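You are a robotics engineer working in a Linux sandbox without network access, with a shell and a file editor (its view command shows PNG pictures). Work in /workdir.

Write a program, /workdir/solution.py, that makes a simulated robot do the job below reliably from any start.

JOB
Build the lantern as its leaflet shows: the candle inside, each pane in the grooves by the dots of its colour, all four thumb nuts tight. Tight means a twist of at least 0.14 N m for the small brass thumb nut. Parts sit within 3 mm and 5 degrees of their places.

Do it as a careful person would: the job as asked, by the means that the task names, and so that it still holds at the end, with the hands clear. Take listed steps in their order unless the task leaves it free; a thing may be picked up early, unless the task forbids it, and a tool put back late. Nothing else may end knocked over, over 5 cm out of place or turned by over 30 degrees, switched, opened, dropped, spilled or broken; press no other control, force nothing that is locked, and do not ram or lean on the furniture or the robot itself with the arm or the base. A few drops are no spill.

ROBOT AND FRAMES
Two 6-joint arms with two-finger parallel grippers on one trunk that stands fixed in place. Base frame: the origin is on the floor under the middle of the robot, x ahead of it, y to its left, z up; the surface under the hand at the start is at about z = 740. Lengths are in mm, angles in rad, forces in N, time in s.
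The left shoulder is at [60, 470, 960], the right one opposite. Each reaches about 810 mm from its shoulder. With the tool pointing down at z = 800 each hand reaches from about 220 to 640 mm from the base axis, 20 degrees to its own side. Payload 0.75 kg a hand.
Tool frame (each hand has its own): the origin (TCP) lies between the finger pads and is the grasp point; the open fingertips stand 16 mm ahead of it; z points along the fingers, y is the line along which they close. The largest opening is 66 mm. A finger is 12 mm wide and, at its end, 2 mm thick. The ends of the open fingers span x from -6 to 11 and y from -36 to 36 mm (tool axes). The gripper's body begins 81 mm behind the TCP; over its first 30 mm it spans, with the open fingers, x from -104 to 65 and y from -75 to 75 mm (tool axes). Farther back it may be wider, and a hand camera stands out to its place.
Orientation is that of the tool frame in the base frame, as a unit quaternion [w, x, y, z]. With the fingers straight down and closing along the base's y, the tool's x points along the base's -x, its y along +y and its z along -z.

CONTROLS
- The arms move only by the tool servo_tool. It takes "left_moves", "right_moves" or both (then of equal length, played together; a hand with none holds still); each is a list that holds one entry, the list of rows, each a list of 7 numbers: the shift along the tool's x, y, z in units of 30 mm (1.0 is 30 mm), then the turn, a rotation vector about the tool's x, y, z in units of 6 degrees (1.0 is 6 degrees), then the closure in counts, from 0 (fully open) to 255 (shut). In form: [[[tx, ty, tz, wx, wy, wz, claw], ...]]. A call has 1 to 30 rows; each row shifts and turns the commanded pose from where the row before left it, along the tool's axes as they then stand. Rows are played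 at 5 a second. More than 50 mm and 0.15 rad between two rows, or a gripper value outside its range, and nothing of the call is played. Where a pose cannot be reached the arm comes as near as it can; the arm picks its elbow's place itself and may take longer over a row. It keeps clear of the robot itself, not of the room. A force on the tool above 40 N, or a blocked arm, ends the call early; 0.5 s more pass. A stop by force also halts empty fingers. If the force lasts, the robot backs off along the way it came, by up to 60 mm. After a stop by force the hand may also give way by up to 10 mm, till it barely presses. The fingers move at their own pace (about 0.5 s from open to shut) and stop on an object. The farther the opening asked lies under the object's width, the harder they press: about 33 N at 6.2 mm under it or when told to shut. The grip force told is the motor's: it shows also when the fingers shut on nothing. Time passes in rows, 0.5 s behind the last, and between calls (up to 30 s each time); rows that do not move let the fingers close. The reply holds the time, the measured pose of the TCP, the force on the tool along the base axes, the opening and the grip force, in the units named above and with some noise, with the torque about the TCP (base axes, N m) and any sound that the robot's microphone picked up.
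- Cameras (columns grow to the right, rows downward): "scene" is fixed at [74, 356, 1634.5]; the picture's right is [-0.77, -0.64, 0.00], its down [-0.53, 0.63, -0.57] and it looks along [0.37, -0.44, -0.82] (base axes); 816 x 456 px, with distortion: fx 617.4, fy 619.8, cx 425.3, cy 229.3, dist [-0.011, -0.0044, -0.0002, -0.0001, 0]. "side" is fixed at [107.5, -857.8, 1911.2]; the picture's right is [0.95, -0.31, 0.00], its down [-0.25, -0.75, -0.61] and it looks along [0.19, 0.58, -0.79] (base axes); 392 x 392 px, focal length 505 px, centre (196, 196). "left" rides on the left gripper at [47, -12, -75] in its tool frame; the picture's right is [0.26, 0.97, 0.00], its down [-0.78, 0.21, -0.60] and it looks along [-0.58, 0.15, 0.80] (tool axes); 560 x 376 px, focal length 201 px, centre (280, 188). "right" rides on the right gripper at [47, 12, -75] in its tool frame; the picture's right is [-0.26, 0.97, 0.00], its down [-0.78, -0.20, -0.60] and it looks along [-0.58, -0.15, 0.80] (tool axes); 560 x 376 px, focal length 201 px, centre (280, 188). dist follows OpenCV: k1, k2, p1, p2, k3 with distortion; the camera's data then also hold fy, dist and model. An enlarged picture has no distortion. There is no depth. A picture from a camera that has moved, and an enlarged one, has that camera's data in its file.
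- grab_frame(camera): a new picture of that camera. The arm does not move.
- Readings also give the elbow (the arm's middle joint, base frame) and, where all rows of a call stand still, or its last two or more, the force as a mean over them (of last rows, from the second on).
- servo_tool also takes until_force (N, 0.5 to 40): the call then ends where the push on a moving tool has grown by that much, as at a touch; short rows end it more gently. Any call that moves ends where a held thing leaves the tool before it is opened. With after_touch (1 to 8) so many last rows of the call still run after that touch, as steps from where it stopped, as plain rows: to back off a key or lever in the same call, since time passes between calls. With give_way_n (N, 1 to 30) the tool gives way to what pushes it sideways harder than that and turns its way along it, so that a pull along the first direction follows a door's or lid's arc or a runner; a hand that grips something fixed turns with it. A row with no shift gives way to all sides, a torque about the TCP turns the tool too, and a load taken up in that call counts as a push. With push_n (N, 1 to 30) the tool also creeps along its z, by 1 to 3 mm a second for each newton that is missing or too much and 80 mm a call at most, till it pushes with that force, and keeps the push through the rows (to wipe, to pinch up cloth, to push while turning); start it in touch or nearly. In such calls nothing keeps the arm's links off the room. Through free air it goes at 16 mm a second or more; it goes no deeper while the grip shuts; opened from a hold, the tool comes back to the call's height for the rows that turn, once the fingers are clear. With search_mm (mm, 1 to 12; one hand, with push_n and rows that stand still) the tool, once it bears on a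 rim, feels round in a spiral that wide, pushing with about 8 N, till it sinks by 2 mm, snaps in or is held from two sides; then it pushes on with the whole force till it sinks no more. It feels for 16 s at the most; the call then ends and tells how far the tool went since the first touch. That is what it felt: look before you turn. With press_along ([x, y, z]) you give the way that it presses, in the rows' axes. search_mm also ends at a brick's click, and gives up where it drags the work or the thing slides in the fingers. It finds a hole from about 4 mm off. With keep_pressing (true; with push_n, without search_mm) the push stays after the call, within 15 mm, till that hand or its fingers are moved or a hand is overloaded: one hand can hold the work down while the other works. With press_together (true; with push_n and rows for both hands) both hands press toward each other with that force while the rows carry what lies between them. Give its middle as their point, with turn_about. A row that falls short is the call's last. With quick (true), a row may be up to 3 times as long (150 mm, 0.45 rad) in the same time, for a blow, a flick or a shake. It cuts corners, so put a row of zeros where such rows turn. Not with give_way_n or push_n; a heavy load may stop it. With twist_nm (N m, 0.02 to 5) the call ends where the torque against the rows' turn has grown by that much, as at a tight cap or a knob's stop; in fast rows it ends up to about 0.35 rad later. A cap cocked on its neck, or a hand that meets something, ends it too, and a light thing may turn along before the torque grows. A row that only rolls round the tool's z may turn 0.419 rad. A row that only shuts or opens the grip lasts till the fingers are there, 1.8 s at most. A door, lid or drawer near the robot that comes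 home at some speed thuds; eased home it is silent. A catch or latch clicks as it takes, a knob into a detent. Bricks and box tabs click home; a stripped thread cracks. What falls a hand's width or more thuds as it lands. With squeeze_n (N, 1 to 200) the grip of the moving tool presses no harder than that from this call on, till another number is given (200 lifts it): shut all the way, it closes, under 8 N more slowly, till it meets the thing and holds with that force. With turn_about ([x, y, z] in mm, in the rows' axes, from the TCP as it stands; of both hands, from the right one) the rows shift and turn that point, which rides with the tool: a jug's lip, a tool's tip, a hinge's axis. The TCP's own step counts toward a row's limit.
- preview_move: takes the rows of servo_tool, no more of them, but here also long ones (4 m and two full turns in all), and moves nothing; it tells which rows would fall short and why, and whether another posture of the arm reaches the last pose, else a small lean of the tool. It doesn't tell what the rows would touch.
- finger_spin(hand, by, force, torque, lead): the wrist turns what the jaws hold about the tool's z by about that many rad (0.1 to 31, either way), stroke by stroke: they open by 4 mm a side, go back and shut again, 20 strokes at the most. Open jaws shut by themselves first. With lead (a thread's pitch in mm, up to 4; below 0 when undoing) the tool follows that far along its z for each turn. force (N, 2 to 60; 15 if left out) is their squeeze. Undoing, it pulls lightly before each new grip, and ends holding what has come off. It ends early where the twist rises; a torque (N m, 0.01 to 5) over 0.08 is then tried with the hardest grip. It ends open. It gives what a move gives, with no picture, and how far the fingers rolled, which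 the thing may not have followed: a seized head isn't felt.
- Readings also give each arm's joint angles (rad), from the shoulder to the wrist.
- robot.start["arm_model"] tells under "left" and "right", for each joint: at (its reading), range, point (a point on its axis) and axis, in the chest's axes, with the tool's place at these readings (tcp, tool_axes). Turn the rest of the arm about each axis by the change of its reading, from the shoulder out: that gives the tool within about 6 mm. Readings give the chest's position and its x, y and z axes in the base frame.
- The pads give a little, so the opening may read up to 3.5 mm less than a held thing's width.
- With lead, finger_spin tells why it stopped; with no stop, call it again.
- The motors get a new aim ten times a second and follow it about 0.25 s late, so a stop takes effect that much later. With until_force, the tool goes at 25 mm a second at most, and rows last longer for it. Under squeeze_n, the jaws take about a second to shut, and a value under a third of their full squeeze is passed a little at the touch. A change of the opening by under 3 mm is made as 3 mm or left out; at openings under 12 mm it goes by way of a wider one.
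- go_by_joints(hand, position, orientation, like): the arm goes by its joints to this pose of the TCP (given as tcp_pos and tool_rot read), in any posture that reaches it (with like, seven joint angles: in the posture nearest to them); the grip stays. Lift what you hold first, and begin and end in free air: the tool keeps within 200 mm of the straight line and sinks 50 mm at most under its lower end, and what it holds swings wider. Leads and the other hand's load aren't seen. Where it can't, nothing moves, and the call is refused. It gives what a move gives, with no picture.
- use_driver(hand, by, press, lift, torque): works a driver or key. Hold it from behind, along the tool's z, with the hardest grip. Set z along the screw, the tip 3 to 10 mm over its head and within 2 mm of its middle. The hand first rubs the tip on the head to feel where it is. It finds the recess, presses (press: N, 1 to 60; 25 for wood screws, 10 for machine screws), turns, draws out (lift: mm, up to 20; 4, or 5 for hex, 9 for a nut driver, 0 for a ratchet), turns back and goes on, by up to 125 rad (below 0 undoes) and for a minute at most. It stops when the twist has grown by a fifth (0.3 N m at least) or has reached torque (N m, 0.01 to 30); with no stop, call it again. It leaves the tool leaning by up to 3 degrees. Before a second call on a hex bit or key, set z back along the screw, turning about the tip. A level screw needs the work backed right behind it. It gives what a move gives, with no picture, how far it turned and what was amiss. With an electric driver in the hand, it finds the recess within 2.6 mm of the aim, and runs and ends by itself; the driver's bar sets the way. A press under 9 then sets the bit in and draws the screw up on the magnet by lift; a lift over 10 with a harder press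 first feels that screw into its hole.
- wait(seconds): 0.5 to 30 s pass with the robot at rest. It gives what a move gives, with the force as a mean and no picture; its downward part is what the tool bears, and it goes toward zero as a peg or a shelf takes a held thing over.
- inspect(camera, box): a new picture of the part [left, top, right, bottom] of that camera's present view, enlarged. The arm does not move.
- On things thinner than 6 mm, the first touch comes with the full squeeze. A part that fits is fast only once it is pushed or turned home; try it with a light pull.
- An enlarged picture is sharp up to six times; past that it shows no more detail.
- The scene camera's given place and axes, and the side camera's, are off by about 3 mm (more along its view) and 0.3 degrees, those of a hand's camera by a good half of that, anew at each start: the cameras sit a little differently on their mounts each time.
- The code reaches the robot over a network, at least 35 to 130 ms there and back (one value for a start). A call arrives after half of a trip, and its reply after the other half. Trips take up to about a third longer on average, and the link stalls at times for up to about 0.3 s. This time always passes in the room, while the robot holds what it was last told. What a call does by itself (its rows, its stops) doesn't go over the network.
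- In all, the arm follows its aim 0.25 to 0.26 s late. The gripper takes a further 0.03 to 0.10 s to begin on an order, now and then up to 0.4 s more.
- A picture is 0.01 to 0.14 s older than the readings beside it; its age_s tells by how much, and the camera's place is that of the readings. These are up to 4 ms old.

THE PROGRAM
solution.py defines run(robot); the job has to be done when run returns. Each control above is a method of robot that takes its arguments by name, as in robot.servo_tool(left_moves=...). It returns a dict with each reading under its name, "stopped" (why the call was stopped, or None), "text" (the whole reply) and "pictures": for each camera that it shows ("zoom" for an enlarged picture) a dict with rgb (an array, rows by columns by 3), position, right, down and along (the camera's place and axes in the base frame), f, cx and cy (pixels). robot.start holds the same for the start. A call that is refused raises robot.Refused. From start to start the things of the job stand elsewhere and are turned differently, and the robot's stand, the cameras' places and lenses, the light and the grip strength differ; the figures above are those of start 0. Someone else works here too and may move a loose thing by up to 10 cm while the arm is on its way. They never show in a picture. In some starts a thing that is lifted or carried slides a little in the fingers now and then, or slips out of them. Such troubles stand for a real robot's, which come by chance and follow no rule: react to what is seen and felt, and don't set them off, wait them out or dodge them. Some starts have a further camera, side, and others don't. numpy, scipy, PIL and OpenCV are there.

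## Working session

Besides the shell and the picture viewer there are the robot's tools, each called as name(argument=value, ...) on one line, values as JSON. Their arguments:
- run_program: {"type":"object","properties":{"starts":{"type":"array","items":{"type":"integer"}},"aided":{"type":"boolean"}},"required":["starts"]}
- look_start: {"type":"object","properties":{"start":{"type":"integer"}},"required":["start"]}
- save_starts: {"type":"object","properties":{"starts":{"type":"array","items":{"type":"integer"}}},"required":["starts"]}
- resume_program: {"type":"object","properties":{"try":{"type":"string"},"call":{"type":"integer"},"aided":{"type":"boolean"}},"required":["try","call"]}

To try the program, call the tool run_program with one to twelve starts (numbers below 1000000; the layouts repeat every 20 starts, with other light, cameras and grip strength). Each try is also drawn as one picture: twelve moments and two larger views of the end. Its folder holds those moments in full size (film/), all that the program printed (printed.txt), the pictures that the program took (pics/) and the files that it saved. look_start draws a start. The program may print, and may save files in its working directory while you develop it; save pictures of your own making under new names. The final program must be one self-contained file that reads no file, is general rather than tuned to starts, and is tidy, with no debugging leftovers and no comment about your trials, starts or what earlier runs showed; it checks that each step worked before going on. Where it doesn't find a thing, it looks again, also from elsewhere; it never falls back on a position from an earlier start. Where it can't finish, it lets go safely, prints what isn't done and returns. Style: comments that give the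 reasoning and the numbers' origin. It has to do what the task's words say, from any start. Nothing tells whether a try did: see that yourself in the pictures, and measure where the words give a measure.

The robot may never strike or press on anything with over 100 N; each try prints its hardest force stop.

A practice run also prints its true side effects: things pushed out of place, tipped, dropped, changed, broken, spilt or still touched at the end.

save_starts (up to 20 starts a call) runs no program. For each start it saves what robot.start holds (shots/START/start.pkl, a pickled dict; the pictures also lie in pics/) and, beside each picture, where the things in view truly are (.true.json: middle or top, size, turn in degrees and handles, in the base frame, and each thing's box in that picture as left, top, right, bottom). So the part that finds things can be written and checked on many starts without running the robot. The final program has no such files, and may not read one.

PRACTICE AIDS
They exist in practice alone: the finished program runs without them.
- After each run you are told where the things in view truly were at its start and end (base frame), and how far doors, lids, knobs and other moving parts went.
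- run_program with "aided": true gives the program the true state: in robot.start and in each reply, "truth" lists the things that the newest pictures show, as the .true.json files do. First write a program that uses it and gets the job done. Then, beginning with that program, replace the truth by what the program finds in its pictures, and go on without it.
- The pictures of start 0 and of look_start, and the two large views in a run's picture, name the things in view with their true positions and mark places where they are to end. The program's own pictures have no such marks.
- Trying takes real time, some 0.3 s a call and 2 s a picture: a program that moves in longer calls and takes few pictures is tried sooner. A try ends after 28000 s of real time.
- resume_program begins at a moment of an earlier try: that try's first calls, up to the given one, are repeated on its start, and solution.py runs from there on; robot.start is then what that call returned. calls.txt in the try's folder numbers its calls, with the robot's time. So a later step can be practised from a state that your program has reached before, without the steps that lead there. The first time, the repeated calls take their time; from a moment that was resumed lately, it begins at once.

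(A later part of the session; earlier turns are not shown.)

run_program(starts=[5,14,16], aided=true)

```text
start 5: the program crashed; ended at 90 s after 35 calls; force stops 0; side effects: none; picture: runs/008_start5/film.png
truly, at the start (base frame, mm): weighted lantern base middle [456.0, -96.0, 812.0], turned 19.0 degrees; grooved post middle [532.0, -357.0, 800.0], turned -86.0 degrees; grooved post middle [536.0, -408.0, 800.0], turned -86.0 degrees; grooved post middle [540.0, -460.0, 800.0], turned -86.0 degrees; grooved post middle [544.0, -512.0, 800.0], turned -86.0 degrees; red pane middle [492.0, 174.0, 798.0], turned 12.0 degrees; yellow pane middle [481.0, 222.0, 798.0], turned 12.0 degrees; blue pane middle [513.0, 76.0, 798.0], turned 12.0 degrees; green pane middle [503.0, 125.0, 798.0], turned 12.0 degrees; battery candle middle [385.0, 40.0, 761.0], turned 106.0 degrees; lantern roof middle [397.0, -457.0, 759.0], turned -85.0 degrees; small brass thumb nut middle [368.0, -288.0, 748.0], turned -172.0 degrees; small brass thumb nut middle [525.0, -233.0, 748.0], turned 176.0 degrees; small brass thumb nut middle [478.0, -230.0, 748.0], turned 169.0 degrees; small brass thumb nut middle [569.0, -270.0, 748.0], turned 93.0 degrees; pane holder middle [497.0, 149.0, 753.0], turned -78.0 degrees
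truly, at the end (base frame, mm): weighted lantern base middle [456.0, -96.0, 812.0], turned 19.0 degrees; grooved post middle [532.0, -357.0, 800.0], turned -86.0 degrees; grooved post middle [536.0, -408.0, 800.0], turned -86.0 degrees; grooved post middle [540.0, -460.0, 800.0], turned -86.0 degrees; grooved post middle [544.0, -512.0, 800.0], turned -86.0 degrees; red pane middle [492.0, 174.0, 798.0], turned 12.0 degrees; yellow pane middle [481.0, 222.0, 798.0], turned 12.0 degrees; blue pane middle [513.0, 76.0, 798.0], turned 12.0 degrees; green pane middle [503.0, 125.0, 798.0], turned 12.0 degrees; battery candle middle [385.0, 40.0, 761.0], turned 106.0 degrees; lantern roof middle [397.0, -457.0, 759.0], turned -85.0 degrees; small brass thumb nut middle [368.0, -288.0, 748.0], turned -172.0 degrees; small brass thumb nut middle [525.0, -233.0, 748.0], turned 176.0 degrees; small brass thumb nut middle [478.0, -230.0, 748.0], turned 169.0 degrees; small brass thumb nut middle [569.0, -270.0, 748.0], turned 93.0 degrees; large brass thumb nut middle [330.0, 405.0, 749.0], turned 90.0 degrees
left None [-0.   -0.    0.   -0.   -0.01  0.  ]
left None [-0.01  0.    0.    0.   -0.   -0.01]
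left None [ 0. -0.  0.  0.  0. -0.]
left None [-0.   -0.01 -0.    0.   -0.    0.01]
left None [ 0.   -0.    0.01 -0.   -0.01  0.  ]
left None [-0.  0. -0.  0.  0. -0.]
left None [ 0.    0.   -0.    0.01  0.   -0.  ]
right None [-0.   -0.    0.   -0.01  0.01  0.  ]
right None [ 0.    0.    0.01 -0.01  0.    0.01]
right None [-0.   -0.01 -0.   -0.    0.01  0.  ]
right None [-0.    0.    0.01  0.01 -0.    0.  ]
right None [ 0.   -0.   -0.02  0.    0.01  0.  ]
right None [-0. -0.  0.  0. -0. -0.]
right None [-0.   -0.01  0.    0.01  0.   -0.01]
base [ 47.33 367.67 -50.  ] 97.00000000000001 90.3
[0. 0. 0. 0. 0. 0.] [0. 0. 0. 0. 0. 0.] [0. 0. 0.] [[-10.0, 1.0, -3.0, -4.0, -6.0, -7.0], [2.0, 43.0, 16.0, 4.0, 3.0, 2.0]]
[0. 0. 0. 0. 0. 0.] [0. 0. 0. 0. 0. 0.] [0. 0. 0.] [[-2.0, 1.0, -2.0, -1.0, 2.0, -2.0], [7.0, 33.0, 6.0, 5.0, 8.0, 6.0]]
Traceback (most recent call last):
  File "solution.py", line 742, in run
    print('res',np.abs([sighting_miss(a,q,s,B)*SIGHTING_NOISE*[1,1,1,57,57,57] for a,q,s,k in b.sightings]).max(0))
                ~~~~~~~~~~~~~~~~~~~~~~~~~~~~~~~~~~~~~~~~~~~~~~~~~~~~~~~~~~~~~~~~~~~~~~~~~~~~~~~~~~~~~~~~~~~~~~~^^^
ValueError: zero-size array to reduction operation maximum which has no identity

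start 14: the program ran to its end; ended at 111 s after 55 calls; force stops 0; side effects: none; picture: runs/008_start14/film.png
truly, at the start (base frame, mm): weighted lantern base middle [494.0, -14.0, 812.0], turned -92.0 degrees; grooved post middle [559.0, -132.0, 800.0], turned -78.0 degrees; grooved post middle [570.0, -183.0, 800.0], turned -78.0 degrees; grooved post middle [580.0, -234.0, 800.0], turned -78.0 degrees; grooved post middle [591.0, -285.0, 800.0], turned -78.0 degrees; red pane middle [512.0, 261.0, 798.0], turned 15.0 degrees; yellow pane middle [499.0, 309.0, 798.0], turned 15.0 degrees; blue pane middle [538.0, 164.0, 798.0], turned 15.0 degrees; green pane middle [525.0, 213.0, 798.0], turned 15.0 degrees; battery candle middle [406.0, 197.0, 761.0], turned 76.0 degrees; lantern roof middle [437.0, -306.0, 759.0], turned 3.0 degrees; small brass thumb nut middle [374.0, -78.0, 748.0], turned -35.0 degrees; small brass thumb nut middle [402.0, -144.0, 748.0], turned -97.0 degrees; small brass thumb nut middle [477.0, -142.0, 748.0], turned -134.0 degrees; small brass thumb nut middle [414.0, -208.0, 748.0], turned 72.0 degrees; orange fabric paint middle [260.0, -770.0, 779.0], turned -90.0 degrees
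truly, at the end (base frame, mm): weighted lantern base middle [494.0, -14.0, 812.0], turned -92.0 degrees; grooved post middle [559.0, -132.0, 800.0], turned -78.0 degrees; grooved post middle [570.0, -183.0, 800.0], turned -78.0 degrees; grooved post middle [580.0, -234.0, 800.0], turned -78.0 degrees; grooved post middle [591.0, -285.0, 800.0], turned -78.0 degrees; red pane middle [512.0, 261.0, 798.0], turned 15.0 degrees; yellow pane middle [499.0, 309.0, 798.0], turned 15.0 degrees; blue pane middle [538.0, 164.0, 798.0], turned 15.0 degrees; green pane middle [525.0, 213.0, 798.0], turned 15.0 degrees; battery candle middle [406.0, 197.0, 761.0], turned 76.0 degrees; lantern roof middle [437.0, -306.0, 759.0], turned 3.0 degrees; small brass thumb nut middle [374.0, -78.0, 748.0], turned -35.0 degrees; small brass thumb nut middle [402.0, -144.0, 748.0], turned -97.0 degrees; small brass thumb nut middle [477.0, -142.0, 748.0], turned -134.0 degrees; small brass thumb nut middle [414.0, -208.0, 748.0], turned 72.0 degrees; large brass thumb nut middle [380.0, 555.0, 749.0], turned 90.0 degrees
left (127, array([1.3, 2.8, 3.9])) [ 0.  0. -0. -0. -0.  0.]
left (155, array([ 1.2, -0.1, -1.3])) [ 0.   -0.   -0.   -0.01  0.    0.  ]
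left (153, array([2.7, 0.3, 0.7])) [ 0.    0.   -0.   -0.01 -0.    0.01]
left (126, array([0.3, 1.2, 0.4])) [-0.    0.   -0.    0.01  0.01  0.  ]
left (133, array([ 0.1, -0. ,  0.1])) [-0.    0.   -0.    0.01  0.   -0.01]
left (140, array([-0.1,  0.2, -0.1])) [-0.  0. -0.  0.  0.  0.]
left (115, array([0.1, 0.5, 0.4])) [ 0.    0.   -0.   -0.01 -0.    0.01]
right (136, array([ -1.1, -22.8, -16.3])) [0. 0. 0. 0. 0. 0.]
right (130, array([2.6, 2.5, 1.1])) [ 0.   -0.01  0.01 -0.   -0.01  0.  ]
right (142, array([-0.8,  0.6,  0.3])) [ 0.   -0.01  0.   -0.   -0.01  0.01]
right (165, array([ 0.4, -0.6, -0.2])) [ 0.  0. -0.  0. -0.  0.]
right (132, array([-0.1, -0.2, -0.6])) [ 0.    0.01 -0.01 -0.    0.    0.  ]
right (138, array([-0.1, -0.5, -0. ])) [ 0.    0.01 -0.    0.    0.01 -0.  ]
right (123, array([ 0.1, -1.2, -1.1])) [-0.   -0.01  0.01  0.   -0.01 -0.  ]
base [ -0.4    7.06 -50.  ] 1.0033810361702844 80.2
[-0.56 -0.18  0.17 -0.26  1.5   1.73] [ 0.16  2.06 -0.24  0.6  -1.01 -1.88] [ 0.   -0.12 -0.11] [[-2.0, 3.0, -4.0, -3.0, -2.0, -2.0], [4.0, 44.0, 12.0, 4.0, 3.0, 8.0]]
[-0.23 -0.09 -0.06  3.42 -1.78  2.47] [-0.16 -2.06  0.11 -0.92  0.81 -0.78] [-0.06 -0.01  0.01] [[-4.0, 4.0, -1.0, -6.0, -3.0, -3.0], [4.0, 40.0, 11.0, 6.0, 4.0, 5.0]]
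res [0.37 0.42 0.5  0.14 0.15 0.11]

start 16: the program ran to its end; ended at 111 s after 56 calls; force stops 0; side effects: none; picture: runs/008_start16/film.png
truly, at the start (base frame, mm): weighted lantern base middle [476.0, -162.0, 812.0], turned -94.0 degrees; grooved post middle [597.0, -267.0, 800.0], turned -90.0 degrees; grooved post middle [597.0, -319.0, 800.0], turned -90.0 degrees; grooved post middle [597.0, -371.0, 800.0], turned -90.0 degrees; grooved post middle [597.0, -423.0, 800.0], turned -90.0 degrees; red pane middle [538.0, 69.0, 798.0], turned 8.0 degrees; yellow pane middle [531.0, 118.0, 798.0], turned 8.0 degrees; blue pane middle [553.0, -30.0, 798.0], turned 8.0 degrees; green pane middle [546.0, 19.0, 798.0], turned 8.0 degrees; battery candle middle [411.0, 26.0, 761.0], turned -134.0 degrees; lantern roof middle [459.0, -516.0, 759.0], turned -10.0 degrees; small brass thumb nut middle [525.0, -344.0, 748.0], turned 104.0 degrees; small brass thumb nut middle [422.0, -331.0, 748.0], turned 15.0 degrees; small brass thumb nut middle [585.0, -165.0, 748.0], turned 73.0 degrees; small brass thumb nut middle [465.0, -288.0, 748.0], turned 127.0 degrees; small teal petal middle [384.0, 589.0, 745.0], turned -92.0 degrees
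truly, at the end (base frame, mm): weighted lantern base middle [476.0, -162.0, 812.0], turned -94.0 degrees; grooved post middle [597.0, -267.0, 800.0], turned -90.0 degrees; grooved post middle [597.0, -319.0, 800.0], turned -90.0 degrees; grooved post middle [597.0, -371.0, 800.0], turned -90.0 degrees; grooved post middle [597.0, -423.0, 800.0], turned -90.0 degrees; red pane middle [538.0, 69.0, 798.0], turned 8.0 degrees; yellow pane middle [531.0, 118.0, 798.0], turned 8.0 degrees; blue pane middle [553.0, -30.0, 798.0], turned 8.0 degrees; green pane middle [546.0, 19.0, 798.0], turned 8.0 degrees; battery candle middle [411.0, 26.0, 761.0], turned -134.0 degrees; lantern roof middle [459.0, -516.0, 759.0], turned -10.0 degrees; small brass thumb nut middle [525.0, -344.0, 748.0], turned 104.0 degrees; small brass thumb nut middle [422.0, -331.0, 748.0], turned 15.0 degrees; small brass thumb nut middle [585.0, -165.0, 748.0], turned 73.0 degrees; small brass thumb nut middle [465.0, -288.0, 748.0], turned 127.0 degrees; small purple petal middle [304.0, 467.0, 745.0], turned -88.0 degrees
left (113, array([-14.6,  -1. ,  -6.1])) [ 0.  0.  0. -0. -0. -0.]
left (123, array([ 5.1,  4. , -4.8])) [ 0.   -0.01 -0.    0.    0.01  0.  ]
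left (126, array([ 0.5, -0. ,  1.2])) [ 0.   -0.    0.01 -0.01 -0.    0.01]
left (113, array([ 0.7,  2.3, -1. ])) [-0.  0.  0.  0. -0. -0.]
left (112, array([-0.1, -0.9,  0.9])) [-0.   -0.01  0.03  0.01 -0.02 -0.  ]
left (117, array([-0.7,  0.8, -0.7])) [ 0.   -0.01 -0.    0.    0.01  0.  ]
left (128, array([-1.1,  0.5, -1.5])) [ 0.    0.01 -0.01  0.   -0.    0.01]
right (140, array([12.8,  2.1, 10.6])) [-0.    0.    0.   -0.01 -0.   -0.  ]
right (160, array([-1.7, -0.1, -2. ])) [-0.  0. -0.  0.  0.  0.]
right (126, array([ 1.1, -0.5,  0.9])) [-0.   -0.01  0.   -0.    0.    0.  ]
right (115, array([-0.1,  0.1,  0.2])) [-0. -0.  0. -0. -0. -0.]
right (143, array([0.3, 0.1, 0.1])) [ 0.    0.01 -0.    0.01  0.01  0.  ]
right (178, array([ 0.5, -0.2,  0.4])) [ 0.  0. -0.  0.  0. -0.]
right (145, array([0.5, 0.3, 0.2])) [-0.   -0.01 -0.    0.   -0.   -0.01]
base [ -2.    -3.75 -50.  ] -0.08582361527386777 82.4
[ 0.18 -0.06 -0.29  0.81 -0.36  2.96] [ 0.07  0.28  0.25  1.45 -1.    2.1 ] [-0.25  0.01 -0.02] [[-1.0, 1.0, 1.0, -6.0, -5.0, 2.0], [6.0, 32.0, 25.0, 6.0, 1.0, 6.0]]
[ 0.32 -0.01 -0.   -1.83  0.81  0.54] [-0.06 -0.28 -0.49  0.03 -0.68 -1.31] [-0.14 -0.03 -0.02] [[-5.0, 4.0, -3.0, -6.0, -1.0, -7.0], [5.0, 40.0, 11.0, 6.0, 6.0, 6.0]]
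res [0.76 0.36 0.9  0.29 0.15 0.06]
```

```bash
cd /workdir; ls -ld --time-style=full-iso runs/* | tail -3
```

```text
drwxr-xr-x 4 agent agent 4096 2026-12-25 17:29:59.652928067 +0000 runs/008_start14
drwxr-xr-x 4 agent agent 4096 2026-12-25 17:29:57.228927965 +0000 runs/008_start16
drwxr-xr-x 4 agent agent 4096 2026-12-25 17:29:42.440927341 +0000 runs/008_start5
```

```bash
cd /workdir && ls && ls src runs && wc -l src/*.py
```

```text
a1.py
a2.py
build.sh
cal5.pkl
mont.py
pics
plot.py
runs
shots
solution.py
src
start0
t1.py
tab.py
v
runs:
002_start5
003_start5
004_start5
005_start5
006_start5
007_start5
008_start14
008_start16
008_start5

src:
dev.py
e1.py
e2.py
e3.py
e4.py
p1_geometry.py
p1b_kit.py
p2_view.py
p3_arm.py
p4_calibrate.py
p7_job.py
v0.py
x0.py
   16 src/dev.py
   38 src/e1.py
   31 src/e2.py
   14 src/e3.py
   60 src/e4.py
  108 src/p1_geometry.py
   33 src/p1b_kit.py
  123 src/p2_view.py
  277 src/p3_arm.py
  136 src/p4_calibrate.py
   38 src/p7_job.py
   74 src/v0.py
   80 src/x0.py
 1028 total
```

```bash
cd /workdir && cat src/p1_geometry.py src/p1b_kit.py src/p2_view.py
```

```text
import itertools

import cv2
import numpy as np
from scipy.optimize import least_squares
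from scipy.spatial.transform import Rotation

# ----------------------------------------------------------------------------
# Poses are 4 x 4 matrices; lengths are in mm, angles in rad unless named deg.
# ----------------------------------------------------------------------------

UP = np.array([0.0, 0.0, 1.0])
POINTING_DOWN = np.diag([-1.0, 1.0, -1.0])


class Trouble(Exception):
    """A step did not work; the text says what was seen or felt."""


def turn(vector):
    return cv2.Rodrigues(np.asarray(vector, float))[0]


def turn_vector(matrix):
    return Rotation.from_matrix(matrix[:3, :3]).as_rotvec()


def about_z(angle):
    return turn(UP * angle)


def frame(position=(0, 0, 0), axes=None):
    pose = np.eye(4)
    pose[:3, 3] = position
    if axes is not None:
        pose[:3, :3] = axes
    return pose


def upright(x, y, z, yaw=0.0):
    return frame((x, y, z), about_z(yaw))


def inverse(pose):
    return frame(-pose[:3, :3].T @ pose[:3, 3], pose[:3, :3].T)


def apply(pose, points):
    return np.asarray(points, float) @ pose[:3, :3].T + pose[:3, 3]


def nudged(pose, step):
    """The pose shifted by step[:3] and turned by step[3:], in its own axes."""
    return pose @ frame(step[:3], turn(step[3:]))


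def raised(pose, height):
    return frame(UP * height) @ pose


def yaw_of(pose):
    return np.arctan2(pose[1, 0], pose[0, 0])


def lean_of(pose):
    return np.arccos(np.clip(pose[2, 2], -1, 1))


def norm(vectors):
    return np.linalg.norm(vectors, axis=-1)


def unit(vectors):
    return vectors / np.maximum(norm(vectors), 1e-9)[..., None]


def bearing(vector):
    return np.arctan2(vector[1], vector[0])


def wrapped(angle, period=2 * np.pi):
    return (angle + period / 2) % period - period / 2


def angle_about(axis, a, b):
    """The turn about an axis that takes the direction of a to that of b."""
    return np.arctan2(axis @ np.cross(a, b), a @ b - (a @ axis) * (b @ axis))


def tool_axes(heading, tilt=0.0):
    """Fingers down, then tilted towards the heading; the camera trails."""
    return about_z(heading) @ turn((0, -tilt, 0)) @ POINTING_DOWN


def between(a, b, share):
    axes = turn(turn_vector(b[:3, :3] @ a[:3, :3].T) * share) @ a[:3, :3]
    return frame(a[:3, 3] + share * (b[:3, 3] - a[:3, 3]), axes)


def corners(low, high):
    return np.array(list(itertools.product(*zip(low, high))), float)


def circle(radius, z=0.0, count=48):
    angles = np.arange(count) * 2 * np.pi / count
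    return np.c_[radius * np.cos(angles), radius * np.sin(angles), np.full(count, z)]


# ----------------------------------------------------------------------------
# The kit, as measured in enlarged pictures
# ----------------------------------------------------------------------------

TABLE = 740.0
BASE_TOP = TABLE + 22
ROD_TOP = TABLE + 144
RODS = np.array([(47, 47, 0), (-47, 47, 0), (-47, -47, 0), (47, -47, 0)], float)
SIDE_COLOURS = ("yellow", "blue", "green", "red")   # at the base's +x, +y, -x and -y


def border_dots():
    """125 gold dots, evenly spread along a square of 126 mm with 3 mm corners."""
    straight, dots = 120, []
    quarter = straight + 1.5 * np.pi
    for k in range(125):
        side, way = divmod(k * 4 * quarter / 125, quarter)
        arc = max(way - straight, 0) / 3
        spot = (60 + 3 * np.cos(arc), min(way, straight) - 60 + 3 * np.sin(arc), 0)
        dots.append((*(about_z(side * np.pi / 2) @ spot)[:2], 1.2, 1))
    return dots


def side_dots(side):
    """The eight coloured dots on one side of the base."""
    row = [(35, 0, 5.2)] + [(55.5, 9.5 * k, 5 - 0.65 * abs(k)) for k in range(-3, 4)]
    return [(*(about_z(side * np.pi / 2) @ (x, y, 0))[:2], radius, 1) for x, y, radius in row]


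BASE_DOTS = np.array([(x, y, 1.5, 1) for x, y, _ in circle(25.5, count=28)]
                     + sum(map(side_dots, range(4)), []) + border_dots())


# ----------------------------------------------------------------------------
# Pictures
# ----------------------------------------------------------------------------

def camera_pose(picture):
    axes = np.array([picture["right"], picture["down"], picture["along"]]).T
    return frame(picture["position"], Rotation.from_matrix(axes).as_matrix())


class View:
    """A picture with the pose of its camera and, for a hand's, the state of that arm."""

    def __init__(self, picture, camera, arm=None):
        self.rgb, self.camera, self.f = picture["rgb"], camera, picture["f"]
        # The given centre counts from a pixel's corner, OpenCV from its middle.
        self.lens = np.array([[self.f, 0, picture["cx"] - 0.5],
                              [0, picture.get("fy", self.f), picture["cy"] - 0.5], [0, 0, 1]])
        self.size = np.array(self.rgb.shape[1::-1])
        self.side = arm and arm.side
        if arm:
            self.q, self.tool, self.width = arm.q.copy(), arm.pose, arm.width

    def project(self, points):
        seen = apply(inverse(self.camera), points) @ self.lens.T
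        return seen[..., :2] / np.maximum(seen[..., 2:], 1.0)

    def shows(self, pixels, border=0):
        return ((pixels > border) & (pixels < self.size - 1 - border)).all(axis=-1)

    def scale_at(self, point):
        """Pixels a mm."""
        return self.f / max(apply(inverse(self.camera), point)[2], 1.0)

    def box_round(self, points, margin):
        """The box to enlarge so that the points fill the picture; None for all of it."""
        pixels = np.clip(self.project(points), 0, self.size)
        low, high = pixels.min(axis=0), pixels.max(axis=0)
        share = max(((high - low) / self.size).max() * margin, 1 / 6)   # sharp up to six times
        if share > 0.92:
            return None
        half = self.size * share / 2
        middle = np.clip((low + high) / 2, half, self.size - half)
        return [int(round(v)) for v in np.r_[middle - half, middle + half]]

    def plan(self, plane, half, scale, image=None):
        """The picture as it lies on a plane's x and y, and the map from there back to pixels."""
        to_mm = np.array([[1 / scale, 0, -half], [0, 1 / scale, -half], [0, 0, 1]])
        back = self.lens @ (inverse(self.camera) @ plane)[:3, [0, 1, 3]] @ to_mm
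        count = int(2 * half * scale) + 1
        flat = cv2.warpPerspective(self.rgb if image is None else image, back, (count, count),
                                   flags=cv2.WARP_INVERSE_MAP | cv2.INTER_LINEAR)
        grid = np.arange(count)
        flat[back[2, 0] * grid + back[2, 1] * grid[:, None] + back[2, 2] < 10] = 0   # behind the lens
        return flat, back


def paint(rgb, colour):
    """How clearly each pixel has one of the kit's four colours, from 0 to 1."""
    r, g, b = np.moveaxis(rgb.astype(np.float32) + 8, -1, 0)
    if colour == "red":
        share = (r - 1.9 * np.maximum(g, b)) / r * 3 * (r > 45)
    elif colour == "green":
        share = (g - 1.25 * np.maximum(r, b)) / g * 4
    elif colour == "blue":
        share = (b - 1.35 * np.maximum(r, g)) / b * 4
    else:
        share = np.clip((g - 2.4 * b) / g * 4, 0, 1) * (g / r - 0.72) * 15
    return np.clip(share, 0, 1)


def draw_dots(dots, half, scale):
    """Dots (x, y, radius, brightness) as a picture to match."""
    count = int(2 * half * scale) + 1
    image = np.zeros((count, count), np.uint8)
    for x, y, radius, value in dots:
        centre = np.round((np.array([x, y]) + half) * scale * 16).astype(int)
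        cv2.circle(image, tuple(centre), int(radius * scale * 16), int(255 * value), -1, cv2.LINE_AA, 4)
    return image.astype(np.float32) / 255


def peak_shift(a, b, c):
    """Where the top of a parabola through three neighbours lies."""
    return 0.5 * (a - c) / np.minimum(a - 2 * b + c, -1e-9)


def match_dots(view, pose, dots, chosen, search):
    """Find the chosen painted dots within so many mm of where the pose puts them."""
    half, scale = 78, 4
    flat, back = view.plan(pose, half, scale, view.rgb.max(axis=2).astype(np.float32))
    blur = max(0.7, 0.6 * scale / view.scale_at(pose[:3, 3]))
    model = cv2.GaussianBlur(draw_dots(dots, half, scale), (0, 0), blur)
    points, pixels, m = [], [], int(search * scale)
    for x, y, radius, _ in dots[chosen]:
        spot = (np.array([x, y]) + half) * scale
        (u, v), w = spot.round().astype(int), int((radius + 1.3) * scale)
        score = cv2.matchTemplate(flat[v - w - m:v + w + m + 1, u - w - m:u + w + m + 1],
                                  model[v - w:v + w + 1, u - w:u + w + 1], cv2.TM_CCOEFF_NORMED)
        row, column = np.unravel_index(score.argmax(), score.shape)
        if score[row, column] > 0.8 and 0 < min(row, column) and max(row, column) < 2 * m:
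            spot += [column - m + peak_shift(*score[row, column - 1:column + 2]),
                     row - m + peak_shift(*score[row - 1:row + 2, column])]
            pixel = back @ [*spot, 1]
            points.append((x, y, 0))
            pixels.append(pixel[:2] / pixel[2])
    return np.reshape(points, (-1, 3)), np.reshape(pixels, (-1, 2))


def fit_dots(view, pose, dots, least=25):
    """The pose of a painted face from its dots: (pose, points, pixels), or None.

    The large dots go first, as the small ones stand too close for a wide search.
    """
    for search, smallest in ((4.5, 2.9), (3, 2.9), (2, 1.4), (1.5, 0), (1, 0)):
        points, pixels = match_dots(view, pose, dots, dots[:, 2] > smallest, search)
        if len(points) < 6:
            return None
        fit = least_squares(lambda step: (view.project(apply(nudged(pose, step), points)) - pixels).ravel(),
                            np.zeros(6), loss="soft_l1", f_scale=0.3, x_scale=[1, 1, 1, .01, .01, .01])
        pose = nudged(pose, fit.x)
    good = norm(fit.fun.reshape(-1, 2)) < 0.7
    return (pose, points[good], pixels[good]) if good.sum() >= least else None
```

```bash
cd /workdir && cat src/p3_arm.py
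```

```text
# ----------------------------------------------------------------------------
# The arms
# ----------------------------------------------------------------------------

JOINTS = [0, 1, 3, 4, 5, 6]     # the readings list a third joint that never moves
FULL_OPENING = 66.0
# A joint that has slid stops this far off its aim (reading less aim), first
# when it turned forwards, then backwards. These are only starting values; each
# arm learns its own. The shoulder's are for a wrist 450 mm out.
USUAL_LAG = np.array([[-4, 1, -2, -3, -3, -5], [4, 41, 12, 3, 3, 5]]) * 1e-3
# A sticking joint lands about this far from where it is sent.
LANDING_SCATTER = np.array([1.2, 3.0, 2.5, 3.5, 3.5, 3.5]) * 1e-3
JOINT_SETS = [list(s) for n in range(1, 7) for s in itertools.combinations(range(6), n)]


class Arm:
    """One arm: its calibrated model, and moves that allow for its friction.

    q holds the motors' angles as read, aim those last ordered. The true pose
    follows from q, the joints' zero errors and the shoulder's shift.
    """

    def __init__(self, robot, side):
        self.robot, self.side = robot, side
        self.sign = 1 if side == "left" else -1
        model = robot.start["arm_model"][side]
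        chest = np.array(robot.start["chest position"]).round()
        self.rest = np.array(model["at"])[JOINTS]
        self.limits = np.array(model["range"])[JOINTS]
        self.pivots = np.array(model["point"])[JOINTS] + chest
        self.axes = unit(np.array(model["axis"])[JOINTS])
        axes = Rotation.from_matrix(np.array(model["tool_axes"]).T).as_matrix()
        self.rest_pose = frame(np.array(model["tcp"]) + chest, axes)
        self.given_mount = inverse(self.rest_pose) @ camera_pose(robot.start["pictures"][side])
        self.errors = np.zeros(15)  # 6 joint zeros, 3 shoulder shift, 6 camera mount
        self.lag = USUAL_LAG.copy()
        self.q = self.rest.copy()
        self.aim = self.rest.copy()
        self.opening = FULL_OPENING
        self.read(robot.start)

    # --- model ---

    def chain(self, q):
        """The tool's pose by the maker's model, and its Jacobian."""
        pose, axes, pivots = np.eye(4), [], []
        for axis, pivot, angle in zip(self.axes, self.pivots, q - self.rest):
            axes.append(pose[:3, :3] @ axis)
            pivots.append(apply(pose, pivot))
            rotation = turn(axis * angle)
            pose = pose @ frame(pivot - rotation @ pivot, rotation)
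        pose = pose @ self.rest_pose
        return pose, np.vstack([np.cross(axes, pose[:3, 3] - np.array(pivots)).T, np.array(axes).T])

    def pose_at(self, q):
        return frame(self.errors[6:9]) @ self.chain(q + self.errors[:6])[0]

    @property
    def pose(self):
        return self.pose_at(self.q)

    @property
    def mount(self):
        return nudged(self.given_mount, self.errors[9:])

    @property
    def shoulder(self):
        return self.pivots[1] + self.errors[6:9]

    def angles_for(self, pose, bend=None, stretch=596.0):
        """Motor angles for a true pose, or None where it is out of reach.

        bend is the sign of the wrist's pitch. The stretched arm is 606 mm
        long from shoulder to wrist; close to that it can't be steered.
        """
        bend = bend or np.sign(self.q[4])
        shoulder, elbow, wrist = self.pivots[1], self.pivots[2], self.pivots[4]
        change = frame(-self.errors[6:9]) @ pose @ inverse(self.rest_pose)
        goal = apply(change, wrist) - shoulder
        upper, fore = elbow - shoulder, wrist - elbow
        if not 200 < norm(goal) < stretch:
            return None
        d = np.zeros(6)
        d[0] = angle_about(self.axes[0], wrist - shoulder, goal)
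        cosine = (goal @ goal - upper @ upper - fore @ fore) / (2 * norm(upper) * norm(fore))
        d[2] = np.arccos(cosine) - angle_about(self.axes[2], upper, fore)
        swing, fold = turn(self.axes[0] * d[0]), turn(self.axes[2] * d[2])
        d[1] = angle_about(self.axes[1], upper + fold @ fore, swing.T @ goal)
        left_over = (swing @ turn(self.axes[1] * d[1]) @ fold).T @ change[:3, :3]
        roll, pitch, spin = self.axes[3:]
        along = left_over @ spin
        d[4] = (bend * np.arccos(np.clip(roll @ along, -1, 1))
                - angle_about(pitch, roll, spin))
        d[3] = angle_about(roll, turn(pitch * d[4]) @ spin, along)
        d[5] = turn_vector((turn(roll * d[3]) @ turn(pitch * d[4])).T @ left_over) @ spin
        q = wrapped(self.rest + d - self.errors[:6])
        inside = (q > self.limits[:, 0] + 0.08) & (q < self.limits[:, 1] - 0.08)
        # With a straight wrist the two roll joints line up and can't be told apart.
        return q if inside.all() and abs(q[4]) > 0.2 else None

    def angles_read(self, pose, near, turn_noise):
        """Motor angles from a reported pose, which is finer than the joint readings."""
        weight = np.r_[np.full(3, 1 / 0.05), np.full(3, 1 / turn_noise)]
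        q = near.copy()
        for _ in range(3):
            now, jacobian = self.chain(q)
            miss = np.r_[pose[:3, 3] - now[:3, 3], turn_vector(pose[:3, :3] @ now[:3, :3].T)]
            q += np.linalg.lstsq(np.vstack([jacobian * weight[:, None], np.eye(6) / 0.002]),
                                 np.r_[miss * weight, (near - q) / 0.002], rcond=None)[0]
        return q

    # --- talking to the robot ---

    def read(self, reply):
        w, x, y, z = reply[self.side + "_tool_rot"]
        pose = frame(reply[self.side + "_tcp_pos"], Rotation.from_quat([x, y, z, w]).as_matrix())
        self.q = self.angles_read(pose, np.array(reply[self.side + "_joint angles"])[JOINTS], 8e-4)
        self.width = reply[self.side + "_gripper_width"]
        self.reply = reply
        return reply

    def send(self, aims, **options):
        """Play motor aims, one a row, split where a step is too long for a row."""
        rows, last = [], self.chain(self.aim)[0]
        closure = float(np.clip(255 * (1 - self.opening / FULL_OPENING), 0, 255))
        for aim in aims:
            step = inverse(last) @ self.chain(aim)[0]
            parts = int(max(norm(step[:3, 3]) / 46, norm(turn_vector(step)) / 0.14)) + 1
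            for k in range(1, parts + 1):
                pose = self.chain(self.aim + (aim - self.aim) * k / parts)[0]
                step, last = inverse(last) @ pose, pose
                rows.append([*map(float, step[:3, 3] / 30),
                             *map(float, turn_vector(step) / np.radians(6)), closure])
            self.aim = aim
        for first in range(0, len(rows), 30):
            moves = {self.side + "_moves": [rows[first:first + 30]]}
            reply = self.read(self.robot.servo_tool(**moves, **options))
            if reply["stopped"]:
                self.forget_aim()
                raise Trouble(f"the {self.side} arm was stopped: {reply['stopped']}")

    def forget_aim(self):
        """After the robot has set its own aim, take that to lie mid-way in the friction band."""
        self.aim = self.q - self.lag.mean(axis=0) * self.load(self.q)

    def go_by_joints(self, q):
        """A free-air move that may change the wrist's posture; it also makes the aim known."""
        aim = q - self.lag.mean(axis=0) * self.load(q)
        pose = self.chain(aim)[0]
        x, y, z, w = map(float, Rotation.from_matrix(pose[:3, :3]).as_quat())
        self.read(self.robot.go_by_joints(
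            hand=self.side, position=[float(v) for v in pose[:3, 3]], orientation=[w, x, y, z],
            like=[float(v) for v in np.insert(aim, 2, 0)]))
        self.aim = aim

    # --- moves ---

    def load(self, q):
        """The shoulder's sag and friction grow with how far out the hand is."""
        out = norm((self.chain(q)[0][:3, 3] - self.pivots[1])[:2])
        return np.array([1, out / 450, 1, 1, 1, 1])

    def follow(self, path, learn=True, **options):
        """Run along motor angles, leading each joint by the lag of its direction."""
        aims, aim, at = [], self.aim, self.q.copy()
        backwards, moved = np.zeros(6, int), np.zeros(6, bool)
        for q in path:
            moves = abs(q - at) > 0.002
            backwards[moves] = (q < at)[moves]
            lead = self.lag[backwards, range(6)] * self.load(q)
            moved |= moves
            at[moves] = q[moves]
            aim = np.where(moved, q - lead, aim)
            aims.append(aim)
        before = self.q
        self.send(aims, **options)
        if learn:
            self.learn(moved & (abs(self.q - before) > 0.003), backwards, 0.5)

    def learn(self, joints, backwards, rate):
        seen = (self.q - self.aim) / self.load(self.q)
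        for j in np.flatnonzero(joints):
            self.lag[backwards[j], j] += rate * (seen[j] - self.lag[backwards[j], j])

    def line_to(self, goal, speed=150.0, start=None, bend=None):
        """Motor angles along a straight line, eased at both ends; None if out of reach."""
        start = self.pose if start is None else start
        rows = max(norm(goal[:3, 3] - start[:3, 3]) / (speed / 5),
                   norm(turn_vector(goal[:3, :3] @ start[:3, :3].T)) / 0.11)
        path = [self.angles_for(between(start, goal, share), bend, 603) for share in eased(rows)]
        if any(q is None for q in path) or (abs(np.diff(path, axis=0)) > 0.6).any():
            return None
        return path

    def move(self, goal, speed=150.0, **options):
        path = self.line_to(goal, speed)
        if path is None:
            raise Trouble(f"the {self.side} arm can't reach {goal[:3, 3].round()}")
        self.follow(path + path[-1:], **options)

    def swing_to(self, q, speed=200.0):
        """Motor angles along an even turn of all joints."""
        a, b = self.pose, self.pose_at(q)
        rows = max(norm(b[:3, 3] - a[:3, 3]) / (speed / 5), abs(q - self.q).max() / 0.12)
        return [self.q + share * (q - self.q) for share in eased(rows)]

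    def miss(self, goal, tip):
        """How far a point riding with the tool, and the tool's turn, are from the goal."""
        pose = self.pose
        return np.r_[apply(goal, tip) - apply(pose, tip),
                     turn_vector(goal[:3, :3] @ pose[:3, :3].T)]

    def trim(self, goal, tip=(0, 0, 0), across=1.0, height=1.5, lean_deg=0.8, yaw_deg=0.8, tries=14):
        """Bring the tip within the given tolerances of its goal; tells whether it got there.

        Every joint that is moved lands a little off, so each try moves just
        the set of joints that promises the smallest miss; friction holds the rest.
        """
        weight = 1 / np.r_[across, across, height, np.radians([lean_deg, lean_deg, yaw_deg])]
        for _ in range(tries):
            miss = self.miss(goal, tip) * weight
            if max(norm(miss[:2]), abs(miss[2]), norm(miss[3:5]), abs(miss[5])) < 1:
                return True
            pose, jacobian = self.chain(self.q + self.errors[:6])
            jacobian[:3] += np.cross(jacobian[3:].T, pose[:3, :3] @ tip).T
            jacobian *= weight[:, None]
            scatter = (norm(jacobian.T) * LANDING_SCATTER) ** 2
            options = []
            for joints in JOINT_SETS:
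                columns = jacobian[:, joints]
                step = np.linalg.solve(columns.T @ columns + np.eye(len(joints)) * 50, columns.T @ miss)
                cost = norm(miss - columns @ step) ** 2 + 0.5 * scatter[joints].sum()
                options.append((cost, joints, step))
            _, joints, step = min(options, key=lambda option: option[0])
            change = np.zeros(6)
            change[joints] = step
            self.creep(change)
        return False

    def creep(self, change):
        """One small step of some joints. One that still sticks is led harder next time."""
        moves, backwards, before = change != 0, (change < 0).astype(int), self.q
        lead = self.lag[backwards, range(6)] * self.load(self.q)
        aim = np.where(moves, self.q + change - lead, self.aim)
        self.send([aim, aim])
        slid = (self.q - before) * np.sign(change) > 0.001
        self.learn(moves & slid, backwards, 0.6)
        for j in np.flatnonzero(moves & ~slid):
            self.lag[backwards[j], j] -= np.sign(change[j]) * max(abs(change[j]), 0.002)

    def set_fingers(self, opening, squeeze=200):
        self.opening = opening
        self.send([self.aim] * (2 if squeeze == 200 else 5), squeeze_n=squeeze)

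    # --- camera ---

    def look(self, points=None, margin=1.15):
        """A picture from the hand, enlarged to take in the given points."""
        given = self.robot.start["pictures"][self.side]
        box = None
        if points is not None:
            box = View(given, self.pose @ self.mount).box_round(points, margin)
        if box is None:
            picture = self.robot.grab_frame(camera=self.side)["pictures"][self.side]
        else:
            picture = self.robot.inspect(camera=self.side, box=box)["pictures"]["zoom"]
        self.q = self.angles_read(camera_pose(picture) @ inverse(self.given_mount), self.q, 1e-4)
        return View(picture, self.pose @ self.mount, self)


def eased(rows):
    """Shares of a way for about so many full-speed rows, with a soft start and end."""
    count = int(np.ceil(rows)) + (2 if rows > 2 else 0) or 1
    speeds = np.minimum(np.minimum(np.arange(count) + 1, count - np.arange(count)), 3)
    return np.cumsum(speeds) / speeds.sum()
```

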